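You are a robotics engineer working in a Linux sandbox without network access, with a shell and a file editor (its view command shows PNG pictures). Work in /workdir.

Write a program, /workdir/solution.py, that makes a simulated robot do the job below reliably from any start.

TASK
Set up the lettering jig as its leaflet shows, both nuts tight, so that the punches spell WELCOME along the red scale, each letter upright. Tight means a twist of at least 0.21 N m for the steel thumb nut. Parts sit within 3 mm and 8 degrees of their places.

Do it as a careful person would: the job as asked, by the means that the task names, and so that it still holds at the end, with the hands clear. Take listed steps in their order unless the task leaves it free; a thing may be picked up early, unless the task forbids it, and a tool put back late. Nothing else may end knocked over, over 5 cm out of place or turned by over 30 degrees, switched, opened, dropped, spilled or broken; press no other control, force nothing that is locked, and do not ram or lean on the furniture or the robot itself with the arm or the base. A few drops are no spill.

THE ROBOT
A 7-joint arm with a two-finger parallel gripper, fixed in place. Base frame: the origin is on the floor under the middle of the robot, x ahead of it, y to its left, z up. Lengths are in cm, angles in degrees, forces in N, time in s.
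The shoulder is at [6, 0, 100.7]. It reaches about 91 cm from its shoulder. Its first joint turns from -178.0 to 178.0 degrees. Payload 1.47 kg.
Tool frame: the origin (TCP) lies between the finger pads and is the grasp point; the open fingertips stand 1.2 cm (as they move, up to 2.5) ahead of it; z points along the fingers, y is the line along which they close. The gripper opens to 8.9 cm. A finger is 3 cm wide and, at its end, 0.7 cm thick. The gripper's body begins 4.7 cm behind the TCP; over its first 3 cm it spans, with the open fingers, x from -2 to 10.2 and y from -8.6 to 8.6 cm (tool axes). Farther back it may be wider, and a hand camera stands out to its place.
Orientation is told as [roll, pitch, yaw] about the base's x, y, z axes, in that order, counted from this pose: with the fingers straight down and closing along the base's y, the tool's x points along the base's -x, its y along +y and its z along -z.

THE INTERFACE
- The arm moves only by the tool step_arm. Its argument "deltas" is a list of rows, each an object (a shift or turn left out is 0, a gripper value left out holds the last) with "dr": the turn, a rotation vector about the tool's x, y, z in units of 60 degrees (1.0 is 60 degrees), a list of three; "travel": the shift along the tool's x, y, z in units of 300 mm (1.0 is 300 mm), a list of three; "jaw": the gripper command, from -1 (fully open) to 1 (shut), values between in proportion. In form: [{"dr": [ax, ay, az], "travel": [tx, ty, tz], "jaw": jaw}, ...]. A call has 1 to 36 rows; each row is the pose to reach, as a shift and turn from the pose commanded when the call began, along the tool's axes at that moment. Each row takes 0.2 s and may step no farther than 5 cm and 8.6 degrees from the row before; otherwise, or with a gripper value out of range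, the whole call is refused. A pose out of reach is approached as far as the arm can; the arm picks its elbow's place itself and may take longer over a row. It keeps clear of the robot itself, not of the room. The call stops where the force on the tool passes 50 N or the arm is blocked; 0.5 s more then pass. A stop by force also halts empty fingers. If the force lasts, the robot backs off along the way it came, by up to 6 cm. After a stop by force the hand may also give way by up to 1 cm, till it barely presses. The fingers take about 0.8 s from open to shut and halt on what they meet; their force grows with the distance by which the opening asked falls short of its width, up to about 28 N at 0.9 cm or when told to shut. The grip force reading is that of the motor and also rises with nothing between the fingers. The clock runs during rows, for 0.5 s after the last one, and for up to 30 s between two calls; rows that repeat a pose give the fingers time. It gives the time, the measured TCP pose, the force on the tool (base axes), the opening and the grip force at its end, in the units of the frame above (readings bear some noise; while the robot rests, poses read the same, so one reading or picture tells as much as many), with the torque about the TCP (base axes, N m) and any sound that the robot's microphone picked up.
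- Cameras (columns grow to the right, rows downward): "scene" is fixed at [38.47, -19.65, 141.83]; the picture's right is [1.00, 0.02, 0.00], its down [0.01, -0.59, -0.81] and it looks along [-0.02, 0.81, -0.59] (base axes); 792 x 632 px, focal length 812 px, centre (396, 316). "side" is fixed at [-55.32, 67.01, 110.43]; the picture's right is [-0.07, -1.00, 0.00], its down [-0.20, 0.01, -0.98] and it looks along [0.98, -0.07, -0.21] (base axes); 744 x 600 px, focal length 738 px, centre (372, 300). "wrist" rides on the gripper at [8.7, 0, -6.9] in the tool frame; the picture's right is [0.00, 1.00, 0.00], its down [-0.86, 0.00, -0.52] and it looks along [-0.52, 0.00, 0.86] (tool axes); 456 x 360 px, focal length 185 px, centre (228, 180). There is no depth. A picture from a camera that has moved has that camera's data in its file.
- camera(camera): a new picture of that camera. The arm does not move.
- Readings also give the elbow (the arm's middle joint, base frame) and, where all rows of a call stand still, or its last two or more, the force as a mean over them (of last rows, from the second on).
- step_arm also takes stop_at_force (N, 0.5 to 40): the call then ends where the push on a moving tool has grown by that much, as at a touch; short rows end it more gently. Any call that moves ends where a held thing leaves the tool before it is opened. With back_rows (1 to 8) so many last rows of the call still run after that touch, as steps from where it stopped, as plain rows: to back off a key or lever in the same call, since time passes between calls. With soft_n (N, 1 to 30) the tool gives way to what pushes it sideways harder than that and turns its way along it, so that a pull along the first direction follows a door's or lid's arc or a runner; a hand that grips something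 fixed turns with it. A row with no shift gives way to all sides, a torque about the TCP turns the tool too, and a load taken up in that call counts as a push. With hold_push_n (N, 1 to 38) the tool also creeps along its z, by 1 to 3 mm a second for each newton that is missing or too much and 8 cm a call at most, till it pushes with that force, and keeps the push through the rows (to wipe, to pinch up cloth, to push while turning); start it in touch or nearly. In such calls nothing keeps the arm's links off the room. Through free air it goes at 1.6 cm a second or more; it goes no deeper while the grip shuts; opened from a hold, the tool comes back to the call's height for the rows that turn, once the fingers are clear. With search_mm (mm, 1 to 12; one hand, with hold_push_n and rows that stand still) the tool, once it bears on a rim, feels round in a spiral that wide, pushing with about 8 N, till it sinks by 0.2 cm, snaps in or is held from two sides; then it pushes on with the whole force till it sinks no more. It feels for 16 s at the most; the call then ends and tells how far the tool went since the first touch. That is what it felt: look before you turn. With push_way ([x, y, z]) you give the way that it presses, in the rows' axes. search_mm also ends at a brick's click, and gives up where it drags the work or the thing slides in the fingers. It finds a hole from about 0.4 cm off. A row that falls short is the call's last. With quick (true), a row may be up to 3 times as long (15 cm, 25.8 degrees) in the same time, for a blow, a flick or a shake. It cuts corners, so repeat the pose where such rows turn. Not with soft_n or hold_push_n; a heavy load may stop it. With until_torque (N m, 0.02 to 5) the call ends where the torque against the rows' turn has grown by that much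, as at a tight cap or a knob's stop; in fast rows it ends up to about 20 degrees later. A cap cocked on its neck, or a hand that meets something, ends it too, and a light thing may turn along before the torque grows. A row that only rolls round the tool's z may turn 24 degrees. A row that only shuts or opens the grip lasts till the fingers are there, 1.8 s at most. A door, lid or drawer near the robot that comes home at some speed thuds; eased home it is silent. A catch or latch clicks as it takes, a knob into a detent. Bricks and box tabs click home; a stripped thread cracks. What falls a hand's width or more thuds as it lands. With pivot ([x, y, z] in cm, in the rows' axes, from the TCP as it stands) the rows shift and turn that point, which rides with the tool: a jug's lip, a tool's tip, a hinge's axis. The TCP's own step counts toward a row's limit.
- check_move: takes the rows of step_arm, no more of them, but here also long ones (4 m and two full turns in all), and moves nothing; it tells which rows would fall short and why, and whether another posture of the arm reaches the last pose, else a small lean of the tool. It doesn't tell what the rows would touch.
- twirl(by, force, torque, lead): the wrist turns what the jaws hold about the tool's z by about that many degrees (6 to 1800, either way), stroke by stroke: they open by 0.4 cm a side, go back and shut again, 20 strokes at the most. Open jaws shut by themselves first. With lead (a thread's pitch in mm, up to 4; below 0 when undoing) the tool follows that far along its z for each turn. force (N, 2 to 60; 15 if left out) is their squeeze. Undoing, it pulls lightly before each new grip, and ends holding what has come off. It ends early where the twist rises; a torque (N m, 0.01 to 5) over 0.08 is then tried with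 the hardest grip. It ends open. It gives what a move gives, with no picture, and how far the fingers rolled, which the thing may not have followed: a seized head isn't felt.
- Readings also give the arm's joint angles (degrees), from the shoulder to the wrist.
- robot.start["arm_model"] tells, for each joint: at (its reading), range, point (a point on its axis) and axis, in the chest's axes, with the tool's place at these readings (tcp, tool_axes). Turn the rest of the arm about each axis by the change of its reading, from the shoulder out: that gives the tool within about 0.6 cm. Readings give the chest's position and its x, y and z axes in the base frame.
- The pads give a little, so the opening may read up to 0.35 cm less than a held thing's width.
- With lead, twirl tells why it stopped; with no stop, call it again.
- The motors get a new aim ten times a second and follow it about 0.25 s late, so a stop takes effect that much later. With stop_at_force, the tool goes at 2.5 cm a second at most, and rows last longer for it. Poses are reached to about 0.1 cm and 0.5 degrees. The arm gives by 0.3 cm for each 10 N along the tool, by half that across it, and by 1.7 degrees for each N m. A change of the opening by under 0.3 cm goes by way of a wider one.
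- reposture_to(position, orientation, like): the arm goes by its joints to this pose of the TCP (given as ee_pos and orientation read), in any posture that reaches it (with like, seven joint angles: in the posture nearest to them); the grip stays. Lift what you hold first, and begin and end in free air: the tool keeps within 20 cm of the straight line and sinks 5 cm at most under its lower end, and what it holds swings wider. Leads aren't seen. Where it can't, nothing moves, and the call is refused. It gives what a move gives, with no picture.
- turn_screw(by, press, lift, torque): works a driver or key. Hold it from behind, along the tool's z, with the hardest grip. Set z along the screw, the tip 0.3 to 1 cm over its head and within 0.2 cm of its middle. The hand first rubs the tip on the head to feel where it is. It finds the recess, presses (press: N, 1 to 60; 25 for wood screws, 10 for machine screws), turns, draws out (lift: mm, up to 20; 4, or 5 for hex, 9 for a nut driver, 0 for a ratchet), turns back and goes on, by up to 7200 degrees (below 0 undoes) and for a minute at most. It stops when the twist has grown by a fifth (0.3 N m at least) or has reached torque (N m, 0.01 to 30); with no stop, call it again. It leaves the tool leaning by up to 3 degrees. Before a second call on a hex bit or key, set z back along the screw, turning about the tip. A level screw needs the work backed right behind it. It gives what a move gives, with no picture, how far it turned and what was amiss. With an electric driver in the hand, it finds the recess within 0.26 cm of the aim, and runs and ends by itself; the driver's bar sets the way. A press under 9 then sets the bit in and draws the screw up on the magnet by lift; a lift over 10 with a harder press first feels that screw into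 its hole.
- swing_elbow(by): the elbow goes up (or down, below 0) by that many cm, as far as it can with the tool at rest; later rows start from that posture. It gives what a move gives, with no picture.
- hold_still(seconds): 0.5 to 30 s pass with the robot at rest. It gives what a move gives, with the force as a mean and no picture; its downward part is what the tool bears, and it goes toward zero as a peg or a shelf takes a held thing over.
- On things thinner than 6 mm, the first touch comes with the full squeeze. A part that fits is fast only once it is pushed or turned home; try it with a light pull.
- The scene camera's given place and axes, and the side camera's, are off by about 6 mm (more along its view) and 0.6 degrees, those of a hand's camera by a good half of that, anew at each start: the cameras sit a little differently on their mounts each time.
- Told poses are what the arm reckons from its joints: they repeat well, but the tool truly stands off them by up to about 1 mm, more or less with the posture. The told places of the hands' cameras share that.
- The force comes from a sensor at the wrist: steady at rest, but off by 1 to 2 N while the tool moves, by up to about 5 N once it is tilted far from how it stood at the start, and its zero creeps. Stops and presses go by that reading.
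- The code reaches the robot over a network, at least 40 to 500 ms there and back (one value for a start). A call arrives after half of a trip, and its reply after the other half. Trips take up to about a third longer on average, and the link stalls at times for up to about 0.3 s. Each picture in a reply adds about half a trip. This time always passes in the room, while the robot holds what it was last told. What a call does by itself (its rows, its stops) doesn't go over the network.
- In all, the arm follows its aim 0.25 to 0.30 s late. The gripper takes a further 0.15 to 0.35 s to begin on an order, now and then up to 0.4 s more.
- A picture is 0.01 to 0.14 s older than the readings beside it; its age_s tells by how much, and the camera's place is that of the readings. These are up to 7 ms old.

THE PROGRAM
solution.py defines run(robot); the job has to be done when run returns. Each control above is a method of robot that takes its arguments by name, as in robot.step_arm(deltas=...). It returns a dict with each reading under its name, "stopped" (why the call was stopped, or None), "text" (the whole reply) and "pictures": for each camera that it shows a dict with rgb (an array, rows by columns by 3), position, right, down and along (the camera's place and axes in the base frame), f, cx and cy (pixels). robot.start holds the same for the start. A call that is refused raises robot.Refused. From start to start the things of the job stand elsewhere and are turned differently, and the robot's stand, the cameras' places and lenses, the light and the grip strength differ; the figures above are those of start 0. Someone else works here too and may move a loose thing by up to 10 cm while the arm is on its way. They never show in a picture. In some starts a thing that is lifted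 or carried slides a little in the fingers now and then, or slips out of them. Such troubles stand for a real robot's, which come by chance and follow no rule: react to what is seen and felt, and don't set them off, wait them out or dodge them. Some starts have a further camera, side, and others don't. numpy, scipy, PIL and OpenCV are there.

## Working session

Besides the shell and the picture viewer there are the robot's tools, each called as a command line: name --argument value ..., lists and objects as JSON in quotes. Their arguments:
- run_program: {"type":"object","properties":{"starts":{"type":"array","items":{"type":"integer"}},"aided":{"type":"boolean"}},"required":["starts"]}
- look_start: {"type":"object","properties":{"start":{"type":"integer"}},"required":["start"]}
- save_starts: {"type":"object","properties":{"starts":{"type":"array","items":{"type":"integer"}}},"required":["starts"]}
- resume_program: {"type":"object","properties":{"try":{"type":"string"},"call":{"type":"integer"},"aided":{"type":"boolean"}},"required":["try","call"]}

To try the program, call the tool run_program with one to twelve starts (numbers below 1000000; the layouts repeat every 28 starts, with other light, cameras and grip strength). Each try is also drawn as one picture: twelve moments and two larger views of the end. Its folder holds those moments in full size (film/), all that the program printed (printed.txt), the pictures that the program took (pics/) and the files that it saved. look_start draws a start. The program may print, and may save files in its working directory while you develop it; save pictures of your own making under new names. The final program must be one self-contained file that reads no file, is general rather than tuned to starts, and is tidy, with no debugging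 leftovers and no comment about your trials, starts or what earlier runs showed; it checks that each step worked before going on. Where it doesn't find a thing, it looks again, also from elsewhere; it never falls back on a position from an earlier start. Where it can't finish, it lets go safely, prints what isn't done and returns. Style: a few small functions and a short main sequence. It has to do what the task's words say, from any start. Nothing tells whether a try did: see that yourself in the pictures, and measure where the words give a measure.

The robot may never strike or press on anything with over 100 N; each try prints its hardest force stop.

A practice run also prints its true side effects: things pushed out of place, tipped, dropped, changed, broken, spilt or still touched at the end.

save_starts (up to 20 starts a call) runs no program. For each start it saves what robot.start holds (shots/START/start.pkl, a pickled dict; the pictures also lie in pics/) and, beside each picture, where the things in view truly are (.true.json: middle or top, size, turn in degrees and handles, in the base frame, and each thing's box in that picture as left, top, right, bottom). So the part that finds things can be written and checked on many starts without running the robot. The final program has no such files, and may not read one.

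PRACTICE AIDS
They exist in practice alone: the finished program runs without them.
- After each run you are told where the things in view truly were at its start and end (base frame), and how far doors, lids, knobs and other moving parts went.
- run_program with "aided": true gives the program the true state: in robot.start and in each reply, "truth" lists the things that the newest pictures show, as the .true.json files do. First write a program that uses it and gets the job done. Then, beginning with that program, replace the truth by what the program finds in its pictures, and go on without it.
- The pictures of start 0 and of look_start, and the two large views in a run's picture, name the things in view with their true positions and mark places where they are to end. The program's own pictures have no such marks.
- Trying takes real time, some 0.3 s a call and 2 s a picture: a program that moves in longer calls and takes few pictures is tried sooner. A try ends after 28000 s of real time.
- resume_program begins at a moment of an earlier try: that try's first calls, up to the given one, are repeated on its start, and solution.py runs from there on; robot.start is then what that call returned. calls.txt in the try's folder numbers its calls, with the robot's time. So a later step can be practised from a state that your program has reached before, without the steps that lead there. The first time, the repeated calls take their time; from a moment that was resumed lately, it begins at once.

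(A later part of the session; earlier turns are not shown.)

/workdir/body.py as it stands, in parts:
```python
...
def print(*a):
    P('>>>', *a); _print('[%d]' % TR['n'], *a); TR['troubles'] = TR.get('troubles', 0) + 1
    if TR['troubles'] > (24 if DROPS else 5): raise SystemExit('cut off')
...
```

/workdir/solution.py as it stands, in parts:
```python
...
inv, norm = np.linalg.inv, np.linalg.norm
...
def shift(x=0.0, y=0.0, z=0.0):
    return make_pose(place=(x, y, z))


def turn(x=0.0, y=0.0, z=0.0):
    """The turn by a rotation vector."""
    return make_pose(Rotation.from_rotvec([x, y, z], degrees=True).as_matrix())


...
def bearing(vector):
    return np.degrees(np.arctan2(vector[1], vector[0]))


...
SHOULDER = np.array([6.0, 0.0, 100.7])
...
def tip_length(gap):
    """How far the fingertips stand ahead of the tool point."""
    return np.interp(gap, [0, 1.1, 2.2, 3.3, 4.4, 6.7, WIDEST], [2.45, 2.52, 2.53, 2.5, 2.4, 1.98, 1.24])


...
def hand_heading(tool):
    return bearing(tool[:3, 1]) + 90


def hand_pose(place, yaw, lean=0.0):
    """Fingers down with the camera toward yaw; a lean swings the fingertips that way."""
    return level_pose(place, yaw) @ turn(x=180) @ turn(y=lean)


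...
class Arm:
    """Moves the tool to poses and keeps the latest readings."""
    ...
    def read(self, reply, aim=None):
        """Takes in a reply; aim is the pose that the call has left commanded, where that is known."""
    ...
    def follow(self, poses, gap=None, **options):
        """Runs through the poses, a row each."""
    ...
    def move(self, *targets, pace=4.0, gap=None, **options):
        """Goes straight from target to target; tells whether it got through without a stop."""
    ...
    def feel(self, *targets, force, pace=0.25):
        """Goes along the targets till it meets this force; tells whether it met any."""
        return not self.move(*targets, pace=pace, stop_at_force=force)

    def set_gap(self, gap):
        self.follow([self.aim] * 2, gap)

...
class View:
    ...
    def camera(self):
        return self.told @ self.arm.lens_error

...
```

View /workdir/pics/my_ends.png

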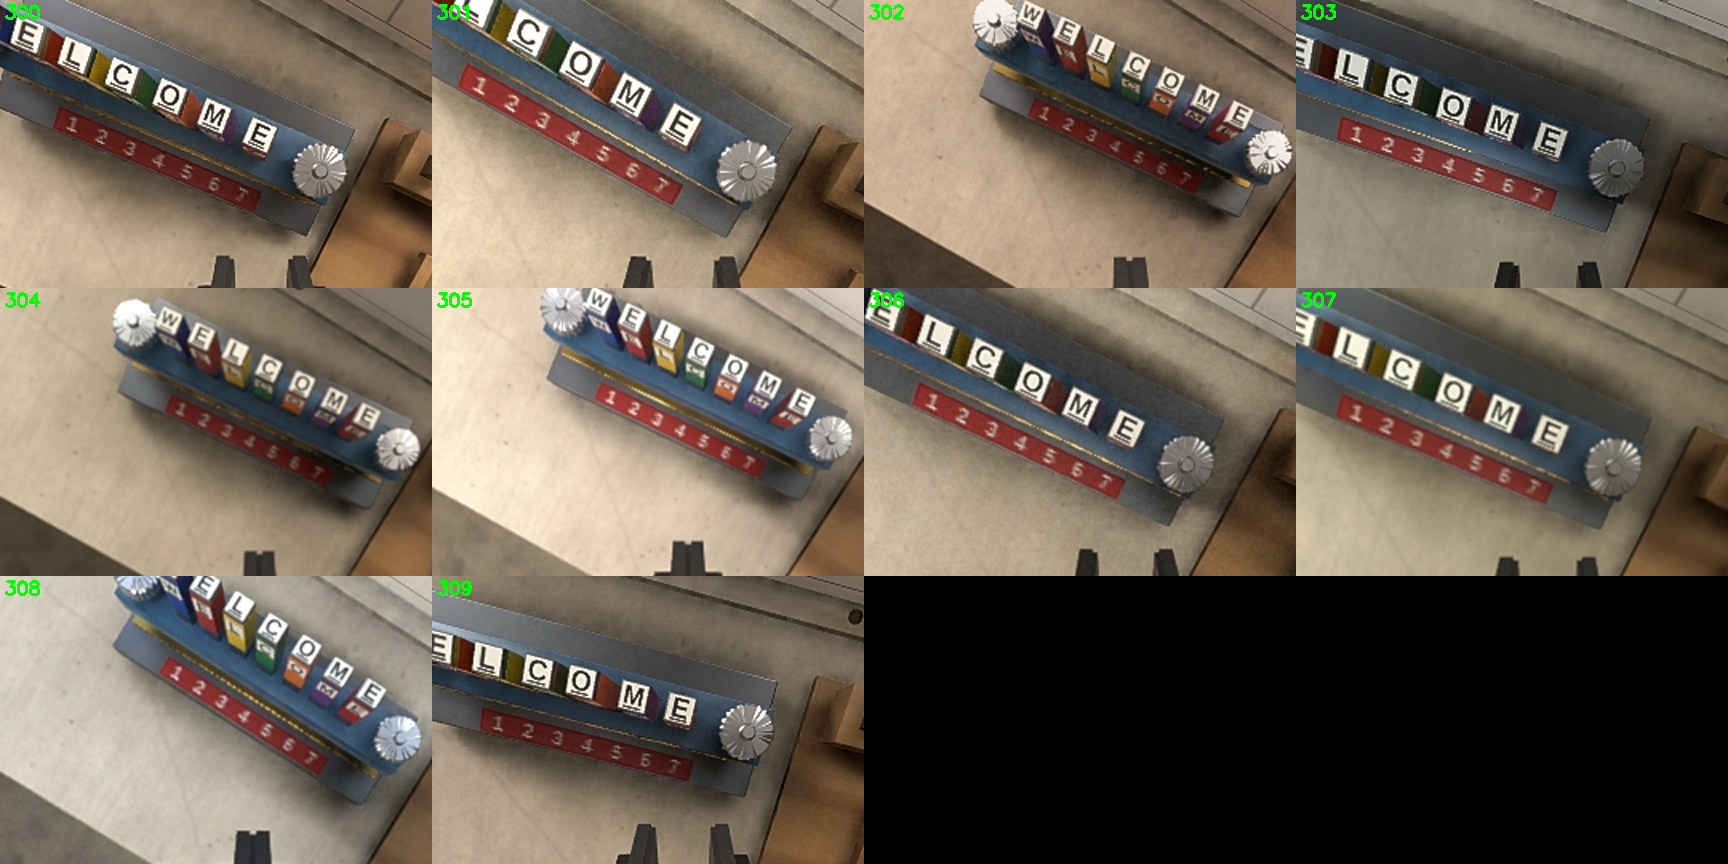

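resume_program --try "040_start302" --call 326

```text
start 302: the program ran to its end; ended at 1197 s after 0 calls; force stops 0; side effects: none; picture: runs/041_start302/film.png
truly, at the start (base frame, cm): blank door plate middle [36.3, 40.6, 75.9], turned -45.0 degrees; blue guide bar middle [43.7, 47.0, 76.2], turned -45.0 degrees; black spacer middle [49.3, 31.6, 75.5], turned 79.0 degrees; black spacer middle [59.9, 26.7, 75.5], turned -45.0 degrees; green letter punch middle [42.3, 53.9, 78.4], turned -45.0 degrees; red letter punch middle [45.4, 50.8, 78.4], turned -45.0 degrees; red letter punch middle [48.5, 47.7, 78.4], turned -45.0 degrees; yellow letter punch middle [51.6, 44.6, 78.4], turned -45.0 degrees; purple letter punch middle [54.7, 41.5, 78.4], turned -45.0 degrees; orange letter punch middle [60.9, 35.2, 78.4], turned -45.0 degrees; blue letter punch middle [64.1, 32.1, 78.4], turned -45.0 degrees; steel thumb nut middle [47.0, 24.4, 75.0], turned -151.0 degrees; steel thumb nut middle [53.3, 24.9, 75.4], turned 124.0 degrees; white letter punch middle [39.2, 57.0, 78.4], turned -45.0 degrees; punch board middle [46.7, 39.6, 75.5], turned -45.0 degrees; pink letter punch middle [57.8, 38.3, 78.4], turned -45.0 degrees
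truly, at the end (base frame, cm): blank door plate middle [23.1, 64.9, 75.9], turned -28.0 degrees; blue guide bar middle [23.1, 64.9, 78.3], turned -28.0 degrees; black spacer middle [14.9, 69.3, 76.8], turned 113.0 degrees; black spacer middle [31.4, 60.4, 76.8], turned -4.0 degrees; green letter punch middle [42.3, 53.9, 78.4], turned -45.0 degrees; red letter punch middle [45.4, 50.8, 78.4], turned -45.0 degrees; red letter punch middle [48.5, 47.7, 78.4], turned -45.0 degrees; yellow letter punch middle [51.6, 44.6, 78.4], turned -45.0 degrees; purple letter punch middle [54.7, 41.5, 78.4], turned -45.0 degrees; orange letter punch middle [60.9, 35.2, 78.4], turned -45.0 degrees; blue letter punch middle [64.1, 32.1, 78.4], turned -45.0 degrees; steel thumb nut middle [14.8, 69.3, 79.7], turned -147.0 degrees; steel thumb nut middle [31.4, 60.4, 79.9], turned 179.0 degrees; white letter punch middle [39.2, 57.0, 78.4], turned -45.0 degrees; jig anvil middle [23.1, 64.8, 77.3], turned -28.0 degrees; jig leaflet middle [38.1, 82.0, 87.9], turned -45.0 degrees
stopped: the grip shut on nothing
t: 1196.8
ee_pos: [31.57, 60.28, 82.96]
orientation: [0.2, 0.5, -114.1]
ft_force: [-0.3, -0.3, 0.5]
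mean force: [-0.45, 0.72, 3.36]
torque: [0.02, -0.03, 0.01]
finger_gap: 0.0
finger_force: 19.9
joint angles: [-76.6, -63.4, 116.3, 72.7, 55.8, 75.2, -24.5]
elbow: [4.2, 27.59, 111.7]
chest position: [0.0, 0.01, 100.71]
chest axes: [[1.0, 0.0, 0.0], [0.0, 1.0, 0.0], [0.0, 0.0, 1.0]]
fingers rolled: 360.0
strokes: 3
stopped: the grip shut on nothing
```

```bash
cd /workdir && cp solution_040.py solution.py && sed -n 322,366p runs/040_start302/calls.txt | tr '\n' ';'
```

```text
322 1064.2 s step_arm;323 1066.4 s step_arm;324 1107.4 s twirl;325 1158.1 s twirl;326 1196.8 s twirl;327 1201.2 s step_arm;328 1201.3 s camera;329 1205.9 s step_arm;330 1206.0 s camera;331 1210.7 s step_arm;332 1210.8 s camera;333 1213.1 s step_arm;334 1213.2 s camera;335 1217.8 s step_arm;336 1218.0 s camera;337 1222.6 s step_arm;338 1222.7 s camera;339 1227.5 s step_arm;340 1227.7 s camera;341 1231.5 s step_arm;342 1231.5 s camera;343 1234.7 s step_arm;344 1234.8 s camera;345 1238.0 s step_arm;346 1238.1 s camera;347 1242.1 s step_arm;348 1242.2 s camera;349 1245.9 s step_arm;350 1246.0 s camera;351 1258.9 s step_arm;352 1259.0 s camera;353 1263.6 s step_arm;354 1263.7 s camera;355 1268.3 s step_arm;356 1268.5 s camera;357 1273.5 s step_arm;358 1277.2 s step_arm;359 1279.1 s step_arm;360 1281.9 s step_arm;361 1319.5 s twirl;362 1321.3 s step_arm;363 1325.3 s step_arm;364 1330.3 s step_arm;365 1330.4 s camera;366 1335.0 s step_arm;
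```

```bash
cd /workdir && sed -n 214,221p runs/040_start306/calls.txt | tr '\n' ';' && cp solution_040.py solution.py && cat >> solution.py <<'E'


def run(robot):
    arm = Arm(robot)
    arm.move(shift(z=12) @ arm.aim, gap=4.2)
    def truth():
        T = robot.camera(camera="scene")["truth"] + robot.camera(camera="wrist")["truth"]
        return [t for t in T if "nut" in t["name"]], [t for t in T if "anvil" in t["name"]]
    for xy in ((14.5, 63.9), (27.8, 50.6)):
        place = np.array([*xy, 79.6 + tip_length(2.7)])
        tool = hand_pose(place, bearing(place - SHOULDER))
        arm.move(shift(z=8) @ tool); arm.feel(tool, force=4); arm.set_gap(0)
        zero = arm.torque[2]
        for k in range(9):
            nuts, anvils = truth()
            near = [t for t in nuts if norm(np.subtract(t["centre"][:2], xy)) < 2]
            print(xy, "roll", k * 0.5, "gap", arm.gap, "twist %.2f" % (arm.torque[2] - zero), "nut", near and near[0]["yaw"], "anvil", anvils and anvils[0]["yaw"])
            if abs(arm.torque[2] - zero) > 0.3: break
            arm.follow([arm.aim @ turn(z=0.8)] * 4)
        arm.set_gap(4.2); arm.move(shift(z=8) @ tool)
E
```

```text
214 958.7 s step_arm;215 961.9 s step_arm;216 975.3 s twirl;217 978.2 s step_arm;218 982.3 s step_arm;219 989.3 s step_arm;220 989.7 s camera;221 994.9 s step_arm;
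```

resume_program --try "040_start306" --call 218 --aided true

```text
start 306: the program ran to its end; ended at 1069 s after 65 calls; force stops 0; side effects: none; picture: runs/042_start306/film.png
truly, at the start (base frame, cm): blank door plate middle [34.2, 30.9, 75.9], turned -45.0 degrees; blue guide bar middle [38.8, 35.6, 76.6], turned -45.0 degrees; black spacer middle [46.6, 14.9, 75.5], turned 151.0 degrees; black spacer middle [21.7, 42.4, 74.7], turned -84.0 degrees; green letter punch middle [40.1, 44.3, 78.4], turned -45.0 degrees; red letter punch middle [43.2, 41.1, 78.4], turned -45.0 degrees; red letter punch middle [46.3, 38.0, 78.4], turned -45.0 degrees; yellow letter punch middle [49.4, 34.9, 78.4], turned -45.0 degrees; purple letter punch middle [52.5, 31.8, 78.4], turned -45.0 degrees; orange letter punch middle [58.8, 25.6, 78.4], turned -45.0 degrees; blue letter punch middle [61.9, 22.5, 78.4], turned -45.0 degrees; steel thumb nut middle [29.3, 25.6, 74.6], turned -148.0 degrees; steel thumb nut middle [49.5, 10.8, 75.2], turned 85.0 degrees; pink letter punch middle [55.7, 28.7, 78.4], turned -45.0 degrees; punch board middle [44.5, 30.0, 75.5], turned -45.0 degrees; white letter punch middle [36.9, 47.4, 78.4], turned -45.0 degrees
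truly, at the end (base frame, cm): blank door plate middle [21.2, 57.2, 75.9], turned -45.0 degrees; blue guide bar middle [21.2, 57.4, 78.3], turned -45.0 degrees; black spacer middle [14.5, 63.9, 76.8], turned -102.0 degrees; black spacer middle [27.8, 50.5, 76.8], turned -97.0 degrees; green letter punch middle [40.1, 44.3, 78.4], turned -45.0 degrees; red letter punch middle [43.2, 41.1, 78.4], turned -45.0 degrees; red letter punch middle [46.3, 38.0, 78.4], turned -45.0 degrees; yellow letter punch middle [49.4, 34.9, 78.4], turned -45.0 degrees; purple letter punch middle [52.5, 31.8, 78.4], turned -45.0 degrees; orange letter punch middle [58.8, 25.6, 78.4], turned -45.0 degrees; blue letter punch middle [61.9, 22.5, 78.4], turned -45.0 degrees; steel thumb nut middle [14.5, 63.9, 79.7], turned -141.0 degrees; steel thumb nut middle [27.8, 50.6, 79.7], turned 102.0 degrees; white letter punch middle [36.9, 47.4, 78.4], turned -45.0 degrees; jig anvil middle [21.2, 57.3, 77.3], turned -45.0 degrees; jig leaflet middle [34.6, 71.4, 87.9], turned -45.0 degrees
(14.5, 63.9) roll 0.0 gap 2.83 twist 0.00 nut -141.0 anvil -45.0
(14.5, 63.9) roll 0.5 gap 2.83 twist 0.04 nut -141.0 anvil -45.0
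(14.5, 63.9) roll 1.0 gap 2.83 twist 0.10 nut -141.0 anvil -45.0
(14.5, 63.9) roll 1.5 gap 2.83 twist 0.11 nut -141.0 anvil -45.0
(14.5, 63.9) roll 2.0 gap 2.83 twist 0.01 nut -141.0 anvil -45.0
(14.5, 63.9) roll 2.5 gap 2.83 twist -0.09 nut -141.0 anvil -45.0
(14.5, 63.9) roll 3.0 gap 2.83 twist 0.00 nut -141.0 anvil -45.0
(14.5, 63.9) roll 3.5 gap 2.83 twist 0.05 nut -141.0 anvil -45.0
(14.5, 63.9) roll 4.0 gap 2.83 twist -0.07 nut -141.0 anvil -45.0
(27.8, 50.6) roll 0.0 gap 2.83 twist 0.00 nut 104.0 anvil -45.0
(27.8, 50.6) roll 0.5 gap 2.83 twist 0.24 nut 104.0 anvil -45.0
(27.8, 50.6) roll 1.0 gap 2.83 twist 0.24 nut 103.0 anvil -45.0
(27.8, 50.6) roll 1.5 gap 2.83 twist 0.24 nut 103.0 anvil -45.0
(27.8, 50.6) roll 2.0 gap 2.83 twist 0.26 nut 103.0 anvil -45.0
(27.8, 50.6) roll 2.5 gap 2.83 twist 0.10 nut 103.0 anvil -45.0
(27.8, 50.6) roll 3.0 gap 2.83 twist 0.07 nut 103.0 anvil -45.0
(27.8, 50.6) roll 3.5 gap 2.83 twist 0.08 nut 102.0 anvil -45.0
(27.8, 50.6) roll 4.0 gap 2.83 twist 0.15 nut 102.0 anvil -45.0
```

```bash
cd /workdir && cp solution_040.py solution.py && cmp solution.py runs/040_start300/solution.py; for d in runs/*_start{21,49,77,105}; do [ -f $d/trace.txt ] && echo $d && grep "stock\|no spacer" $d/trace.txt | head -3 | cut -c1-240; done
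```

```text
runs/028_start21
[26] stock -CEELM-OW [('ate', -8.0, -6.6, 1.7, 2), ('bar', -8.0, -0.0, 2.2, 1), ('cer', 8.1, -0.2, 1.2, 1), ('nut', 18.1, -3.7, 1.2, 3), ('cer', 16.4, 10.3, 1.0, 35), ('nut', 5.2, -13.9, 0.4, 5)]
[269] stock -CEELM-OW [('bar', -8.0, -0.0, 2.2, 1), ('cer', -46.3, -2.5, 0.3, 1), ('cer', -43.8, 4.7, 2.4, 4), ('nut', 18.1, -3.6, 1.2, 2), ('nut', 5.2, -13.9, 0.4, 6)]
[516] stock -CEELM-OW [('bar', -8.0, -0.0, 2.3, 1), ('cer', -46.1, 4.6, 0.6, 90), ('cer', -43.4, 3.4, 2.4, 3), ('nut', 18.1, -3.7, 1.2, 5), ('nut', 5.2, -13.8, 0.3, 6)]
runs/029_start21
[26] stock -CEELM-OW [('ate', -8.0, -6.6, 1.7, 2), ('bar', -8.0, -0.0, 2.2, 1), ('cer', 8.1, -0.2, 1.2, 2), ('cer', 16.5, 10.3, 1.0, 35), ('nut', 18.1, -3.7, 1.3, 4), ('nut', 5.2, -13.8, 0.4, 3)]
[275] stock W-CEELM-O [('nch', 17.6, 7.0, 4.0, 0)]
[305] stock W-CEELM-O [('nch', 17.6, 7.0, 4.0, 0)]
```

```bash
cd /workdir; grep -l "twirl" runs/*/printed.txt | head -20; grep -h -i "twist\|rolled\|strokes" runs/*/printed.txt | cut -c1-200 | head -40
```

```text
fingers rolled: 360.0
strokes: 3
(14.5, 63.9) roll 0.0 gap 2.83 twist 0.00 nut -141.0 anvil -45.0
(14.5, 63.9) roll 0.5 gap 2.83 twist 0.04 nut -141.0 anvil -45.0
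(14.5, 63.9) roll 1.0 gap 2.83 twist 0.10 nut -141.0 anvil -45.0
(14.5, 63.9) roll 1.5 gap 2.83 twist 0.11 nut -141.0 anvil -45.0
(14.5, 63.9) roll 2.0 gap 2.83 twist 0.01 nut -141.0 anvil -45.0
(14.5, 63.9) roll 2.5 gap 2.83 twist -0.09 nut -141.0 anvil -45.0
(14.5, 63.9) roll 3.0 gap 2.83 twist 0.00 nut -141.0 anvil -45.0
(14.5, 63.9) roll 3.5 gap 2.83 twist 0.05 nut -141.0 anvil -45.0
(14.5, 63.9) roll 4.0 gap 2.83 twist -0.07 nut -141.0 anvil -45.0
(27.8, 50.6) roll 0.0 gap 2.83 twist 0.00 nut 104.0 anvil -45.0
(27.8, 50.6) roll 0.5 gap 2.83 twist 0.24 nut 104.0 anvil -45.0
(27.8, 50.6) roll 1.0 gap 2.83 twist 0.24 nut 103.0 anvil -45.0
(27.8, 50.6) roll 1.5 gap 2.83 twist 0.24 nut 103.0 anvil -45.0
(27.8, 50.6) roll 2.0 gap 2.83 twist 0.26 nut 103.0 anvil -45.0
(27.8, 50.6) roll 2.5 gap 2.83 twist 0.10 nut 103.0 anvil -45.0
(27.8, 50.6) roll 3.0 gap 2.83 twist 0.07 nut 103.0 anvil -45.0
(27.8, 50.6) roll 3.5 gap 2.83 twist 0.08 nut 102.0 anvil -45.0
(27.8, 50.6) roll 4.0 gap 2.83 twist 0.15 nut 102.0 anvil -45.0
```

```bash
cd /workdir && for d in runs/03[89]_*; do echo -n "${d#runs/} "; grep "twirl" $d/trace.txt | grep -v "twirl None" | sed 's/.*twirl //; s/the twist at the wrist rose to the torque asked for/T/; s/\[.*//' | tr -d '\n'; echo; done; grep -h "twirl" runs/03*/trace.txt | sed 's/.*twirl //; s/\[.*//' | sort | uniq -c
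```

```text
038_start200 T T T 
038_start201 T T T 
038_start202 T T T 
038_start203 T T T 
038_start204 T T T 
038_start205 T T T 
038_start206 
038_start207 T T T 
038_start208 T T T 
038_start209 T T T 
039_start202 T T T 
039_start206 T T T 
039_start207 T T T 
039_start210 T T T 
039_start211 T T T 
039_start212 
039_start213 T T T 
039_start214 T T T 
039_start215 T T T 
039_start216 T T T 
    261 None 
    135 the twist at the wrist rose to the torque asked for 
```

```bash
cd /workdir && cp solution_040.py solution.py && cat >> solution.py <<'E'


def run(robot):
    arm = Arm(robot)
    arm.move(shift(z=12) @ arm.aim, gap=4.2)
    def yaw(xy):
        T = robot.camera(camera="wrist")["truth"]
        if not any("nut" in t["name"] and norm(np.subtract(t["centre"][:2], xy)) < 2 for t in T): T = robot.camera(camera="scene")["truth"]
        return [(t["name"][-5:], t["yaw"], t["centre"][2]) for t in T if "anvil" in t["name"] or "nut" in t["name"] and norm(np.subtract(t["centre"][:2], xy)) < 2]
    for xy, sign in (((14.5, 63.9), -1), ((27.8, 50.6), 1)):
        place = np.array([*xy, 79.6 + tip_length(2.7)])
        tool = hand_pose(place, bearing(place - SHOULDER))
        arm.move(shift(z=8) @ tool); arm.feel(tool, force=4); print(sign, "before", yaw(xy))
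        for t in (0.12, 0.16, 0.21, 0.25, 0.29, 0.33, 0.38, 0.44):
            arm.move(tool); arm.set_gap(0)
            a = hand_heading(arm.tool)
            r = robot.step_arm(deltas=[{"dr": [0, 0, sign * k * 1.5 / 60]} for k in range(1, 11)], until_torque=t); arm.read(r)
            print(sign, t, "stop" if r["stopped"] else "----", "rolled %.1f" % (hand_heading(arm.tool) - a), r["torque"], yaw(xy))
            arm.set_gap(4.2)
        if sign > 0:
            for t in (0.33, 0.4, 0.5):
                arm.move(tool); r = robot.twirl(by=120, force=15, torque=t, lead=1.25); arm.read(r)
                print("twirl", t, r["stopped"], [l for l in r["text"].split("\n") if "rolled" in l or "strokes" in l or "sound" in l], yaw(xy))
        arm.set_gap(4.2); arm.move(shift(z=8) @ tool)
E
```

```text
(no output)
```

resume_program --try "040_start306" --call 218 --aided true

```text
start 306: the program ran to its end; ended at 1207 s after 100 calls; force stops 0; side effects: none; picture: runs/043_start306/film.png
truly, at the start (base frame, cm): blank door plate middle [34.2, 30.9, 75.9], turned -45.0 degrees; blue guide bar middle [38.8, 35.6, 76.6], turned -45.0 degrees; black spacer middle [46.6, 14.9, 75.5], turned 151.0 degrees; black spacer middle [21.7, 42.4, 74.7], turned -84.0 degrees; green letter punch middle [40.1, 44.3, 78.4], turned -45.0 degrees; red letter punch middle [43.2, 41.1, 78.4], turned -45.0 degrees; red letter punch middle [46.3, 38.0, 78.4], turned -45.0 degrees; yellow letter punch middle [49.4, 34.9, 78.4], turned -45.0 degrees; purple letter punch middle [52.5, 31.8, 78.4], turned -45.0 degrees; orange letter punch middle [58.8, 25.6, 78.4], turned -45.0 degrees; blue letter punch middle [61.9, 22.5, 78.4], turned -45.0 degrees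; steel thumb nut middle [29.3, 25.6, 74.6], turned -148.0 degrees; steel thumb nut middle [49.5, 10.8, 75.2], turned 85.0 degrees; pink letter punch middle [55.7, 28.7, 78.4], turned -45.0 degrees; punch board middle [44.5, 30.0, 75.5], turned -45.0 degrees; white letter punch middle [36.9, 47.4, 78.4], turned -45.0 degrees
truly, at the end (base frame, cm): blank door plate middle [21.2, 57.2, 75.9], turned -45.0 degrees; blue guide bar middle [21.2, 57.4, 78.3], turned -45.0 degrees; black spacer middle [14.5, 63.9, 76.8], turned -102.0 degrees; black spacer middle [27.8, 50.6, 76.8], turned -97.0 degrees; green letter punch middle [40.1, 44.3, 78.4], turned -45.0 degrees; red letter punch middle [43.2, 41.1, 78.4], turned -45.0 degrees; red letter punch middle [46.3, 38.0, 78.4], turned -45.0 degrees; yellow letter punch middle [49.4, 34.9, 78.4], turned -45.0 degrees; purple letter punch middle [52.5, 31.8, 78.4], turned -45.0 degrees; orange letter punch middle [58.8, 25.6, 78.4], turned -45.0 degrees; blue letter punch middle [61.9, 22.5, 78.4], turned -45.0 degrees; steel thumb nut middle [14.5, 63.9, 79.7], turned -139.0 degrees; steel thumb nut middle [27.8, 50.6, 79.7], turned 101.0 degrees; white letter punch middle [36.9, 47.4, 78.4], turned -45.0 degrees; jig anvil middle [21.2, 57.3, 77.3], turned -45.0 degrees; jig leaflet middle [34.6, 71.4, 87.9], turned -45.0 degrees
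-1 before [('b nut', -141.0, 79.7), ('anvil', -45.0, 77.3)]
-1 0.12 stop rolled 1.1 [0.01, -0.06, 0.17] [('b nut', -141.0, 79.7), ('anvil', -45.0, 77.3)]
-1 0.16 ---- rolled 14.7 [0.01, -0.07, -0.05] [('b nut', -141.0, 79.7), ('anvil', -45.0, 77.3)]
-1 0.21 ---- rolled 15.0 [-0.05, -0.16, -0.04] [('b nut', -140.0, 79.7), ('anvil', -45.0, 77.3)]
-1 0.25 ---- rolled 14.7 [0.01, -0.1, -0.06] [('b nut', -140.0, 79.7), ('anvil', -45.0, 77.3)]
-1 0.29 ---- rolled 14.6 [0.06, -0.1, -0.06] [('b nut', -140.0, 79.7), ('anvil', -45.0, 77.3)]
-1 0.33 ---- rolled 15.1 [-0.01, -0.15, -0.09] [('b nut', -139.0, 79.7), ('anvil', -45.0, 77.3)]
-1 0.38 ---- rolled 14.9 [0.01, -0.13, -0.08] [('b nut', -139.0, 79.7), ('anvil', -45.0, 77.3)]
-1 0.44 ---- rolled 14.9 [0.0, -0.16, -0.05] [('b nut', -139.0, 79.7), ('anvil', -45.0, 77.3)]
1 before [('b nut', 104.0, 79.7), ('anvil', -45.0, 77.3)]
1 0.12 stop rolled 0.0 [0.04, 0.0, -0.07] [('b nut', 104.0, 79.7), ('anvil', -45.0, 77.3)]
1 0.16 stop rolled -0.4 [0.01, 0.01, -0.14] [('b nut', 104.0, 79.7), ('anvil', -45.0, 77.3)]
1 0.21 stop rolled -0.8 [-0.02, -0.02, -0.14] [('b nut', 104.0, 79.7), ('anvil', -45.0, 77.3)]
1 0.25 stop rolled -0.7 [-0.08, -0.06, -0.11] [('b nut', 104.0, 79.7), ('anvil', -45.0, 77.3)]
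1 0.29 ---- rolled -15.0 [-0.02, -0.04, 0.08] [('b nut', 103.0, 79.7), ('anvil', -45.0, 77.3)]
1 0.33 ---- rolled -14.9 [-0.03, -0.05, 0.09] [('b nut', 103.0, 79.7), ('anvil', -45.0, 77.3)]
1 0.38 ---- rolled -14.9 [0.04, 0.04, 0.07] [('b nut', 103.0, 79.7), ('anvil', -45.0, 77.3)]
1 0.44 ---- rolled -14.8 [-0.03, -0.05, 0.1] [('b nut', 102.0, 79.7), ('anvil', -45.0, 77.3)]
twirl 0.33 the twist at the wrist rose to the torque asked for ['fingers rolled: 58.0', 'strokes: 2'] [('b nut', 102.0, 79.7), ('anvil', -45.0, 77.3)]
twirl 0.4 None ['fingers rolled: 120.0', 'strokes: 2'] [('b nut', 102.0, 79.7), ('anvil', -45.0, 77.3)]
twirl 0.5 None ['fingers rolled: 120.0', 'strokes: 3'] [('b nut', 101.0, 79.7), ('anvil', -45.0, 77.3)]
```

```bash
cd /workdir && cp solution_040.py solution.py
```

```text
(no output)
```

```bash
cd /workdir && cp solution_040.py solution.py && cat >> solution.py <<'E'


def run(robot):
    arm = Arm(robot)
    arm.move(shift(z=12) @ arm.aim, gap=4.2)
    def yaw(xy):
        T = robot.camera(camera="wrist")["truth"]
        if not any("nut" in t["name"] and norm(np.subtract(t["centre"][:2], xy)) < 2 for t in T): T = robot.camera(camera="scene")["truth"]
        return [int(t["yaw"]) for t in T if "nut" in t["name"] and norm(np.subtract(t["centre"][:2], xy)) < 2]
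    for xy, sign in (((27.8, 50.6), 1), ((14.5, 63.9), 1), ((27.8, 50.6), -1), ((14.5, 63.9), -1)):
        place = np.array([*xy, 79.6 + tip_length(2.7)])
        tool = hand_pose(place, bearing(place - SHOULDER))
        arm.move(shift(z=8) @ tool); arm.feel(tool, force=4); out = [f"sign {sign} free {arm.torque[2]} yaw {yaw(xy)}:"]
        arm.set_gap(0)
        for k in range(32):
            arm.read(robot.step_arm(deltas=[{"dr": [0, 0, sign * 2 / 60]}]))
            out.append(f"{arm.gap:.2f}/{arm.torque[2]:.2f}" + (str(yaw(xy)) if k % 4 == 3 else ""))
        print(*out)
        arm.set_gap(4.2); arm.move(shift(z=8) @ arm.aim)
E
```

```text
(no output)
```

resume_program --try "040_start306" --call 218 --aided true

```text
start 306: the program ran to its end; ended at 1225 s after 185 calls; force stops 0; side effects: none; picture: runs/044_start306/film.png
truly, at the start (base frame, cm): blank door plate middle [34.2, 30.9, 75.9], turned -45.0 degrees; blue guide bar middle [38.8, 35.6, 76.6], turned -45.0 degrees; black spacer middle [46.6, 14.9, 75.5], turned 151.0 degrees; black spacer middle [21.7, 42.4, 74.7], turned -84.0 degrees; green letter punch middle [40.1, 44.3, 78.4], turned -45.0 degrees; red letter punch middle [43.2, 41.1, 78.4], turned -45.0 degrees; red letter punch middle [46.3, 38.0, 78.4], turned -45.0 degrees; yellow letter punch middle [49.4, 34.9, 78.4], turned -45.0 degrees; purple letter punch middle [52.5, 31.8, 78.4], turned -45.0 degrees; orange letter punch middle [58.8, 25.6, 78.4], turned -45.0 degrees; blue letter punch middle [61.9, 22.5, 78.4], turned -45.0 degrees; steel thumb nut middle [29.3, 25.6, 74.6], turned -148.0 degrees; steel thumb nut middle [49.5, 10.8, 75.2], turned 85.0 degrees; pink letter punch middle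 [55.7, 28.7, 78.4], turned -45.0 degrees; punch board middle [44.5, 30.0, 75.5], turned -45.0 degrees; white letter punch middle [36.9, 47.4, 78.4], turned -45.0 degrees
truly, at the end (base frame, cm): blank door plate middle [21.2, 57.2, 75.9], turned -45.0 degrees; blue guide bar middle [21.2, 57.4, 78.3], turned -45.0 degrees; black spacer middle [14.5, 63.9, 76.8], turned -102.0 degrees; black spacer middle [27.8, 50.6, 76.8], turned -97.0 degrees; green letter punch middle [40.1, 44.3, 78.4], turned -45.0 degrees; red letter punch middle [43.2, 41.1, 78.4], turned -45.0 degrees; red letter punch middle [46.3, 38.0, 78.4], turned -45.0 degrees; yellow letter punch middle [49.4, 34.9, 78.4], turned -45.0 degrees; purple letter punch middle [52.5, 31.8, 78.4], turned -45.0 degrees; orange letter punch middle [58.8, 25.6, 78.4], turned -45.0 degrees; blue letter punch middle [61.9, 22.5, 78.4], turned -45.0 degrees; steel thumb nut middle [14.5, 63.9, 79.7], turned -102.0 degrees; steel thumb nut middle [27.8, 50.6, 79.7], turned 152.0 degrees; jig anvil middle [21.2, 57.3, 77.3], turned -45.0 degrees; jig leaflet middle [34.6, 71.4, 87.9], turned -45.0 degrees; white letter punch middle [36.9, 47.4, 78.4], turned -45.0 degrees
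sign 1 free -0.02 yaw [104]: 2.83/0.19 2.83/0.19 2.83/0.23 2.83/0.16[103] 2.83/0.17 2.83/0.15 2.83/0.11 2.83/0.08[103] 2.81/0.06 2.81/0.03 2.76/-0.04 2.76/-0.06[103] 2.71/-0.07 2.69/-0.12 2.64/0.01 2.64/0.21[103] 2.69/0.38 2.69/0.43 2.71/0.37 2.76/0.36[102] 2.76/0.36 2.81/0.26 2.81/0.28 2.81/0.29[101] 2.83/0.27 2.83/0.25 2.83/0.15 2.83/0.19[100] 2.83/0.16 2.83/0.14 2.83/0.11 2.83/0.07[100]
sign 1 free -0.03 yaw [-141]: 2.83/0.12 2.83/0.11 2.83/0.02 2.81/0.04[-141] 2.81/-0.03 2.76/-0.03 2.76/-0.06 2.71/-0.11[-141] 2.69/-0.12 2.64/0.11 2.64/0.25 2.69/0.37[-141] 2.69/0.42 2.71/0.37 2.76/0.36 2.76/0.34[-142] 2.81/0.29 2.81/0.29 2.83/0.23 2.83/0.24[-143] 2.83/0.24 2.83/0.19 2.83/0.19 2.83/0.15[-143] 2.83/0.13 2.83/0.05 2.83/0.05 2.81/0.00[-143] 2.81/-0.03 2.76/-0.05 2.71/-0.06 2.71/-0.13[-143]
sign -1 free -0.04 yaw [100]: 2.76/-0.05 2.76/-0.04 2.71/0.03 2.69/0.05[100] 2.64/-0.03 2.64/-0.30 2.69/-0.39 2.69/-0.45[103] 2.69/-0.37 2.69/-0.32 2.69/-0.31 2.69/-0.20[111] 2.69/-0.26 2.69/-0.23 2.69/-0.14 2.69/-0.14[119] 2.69/-0.16 2.69/-0.14 2.69/-0.12 2.69/-0.09[128] 2.69/-0.11 2.69/-0.09 2.69/-0.08 2.69/-0.08[136] 2.69/-0.07 2.69/-0.08 2.69/-0.07 2.69/-0.07[144] 2.69/-0.07 2.69/-0.07 2.69/-0.06 2.64/-0.07[152]
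sign -1 free -0.04 yaw [-143]: 2.83/-0.19 2.83/-0.19 2.83/-0.17 2.83/-0.14[-143] 2.81/-0.11 2.81/-0.08 2.76/-0.05 2.71/0.04[-143] 2.71/0.04 2.69/0.02 2.64/-0.17 2.64/-0.39[-142] 2.69/-0.44 2.69/-0.39 2.69/-0.41 2.69/-0.38[-137] 2.69/-0.34 2.69/-0.32 2.69/-0.24 2.69/-0.25[-128] 2.69/-0.21 2.69/-0.17 2.69/-0.18 2.69/-0.14[-119] 2.69/-0.12 2.69/-0.11 2.69/-0.12 2.69/-0.09[-111] 2.69/-0.09 2.69/-0.08 2.64/-0.07 2.64/-0.07[-102]
```

```bash
cd /workdir && cp solution_040.py solution.py
```

```text
(no output)
```

```bash
cd /workdir && cmp solution.py runs/040_start300/solution.py && cat src/*.py | cmp - solution.py && echo same
```

```text
same
```

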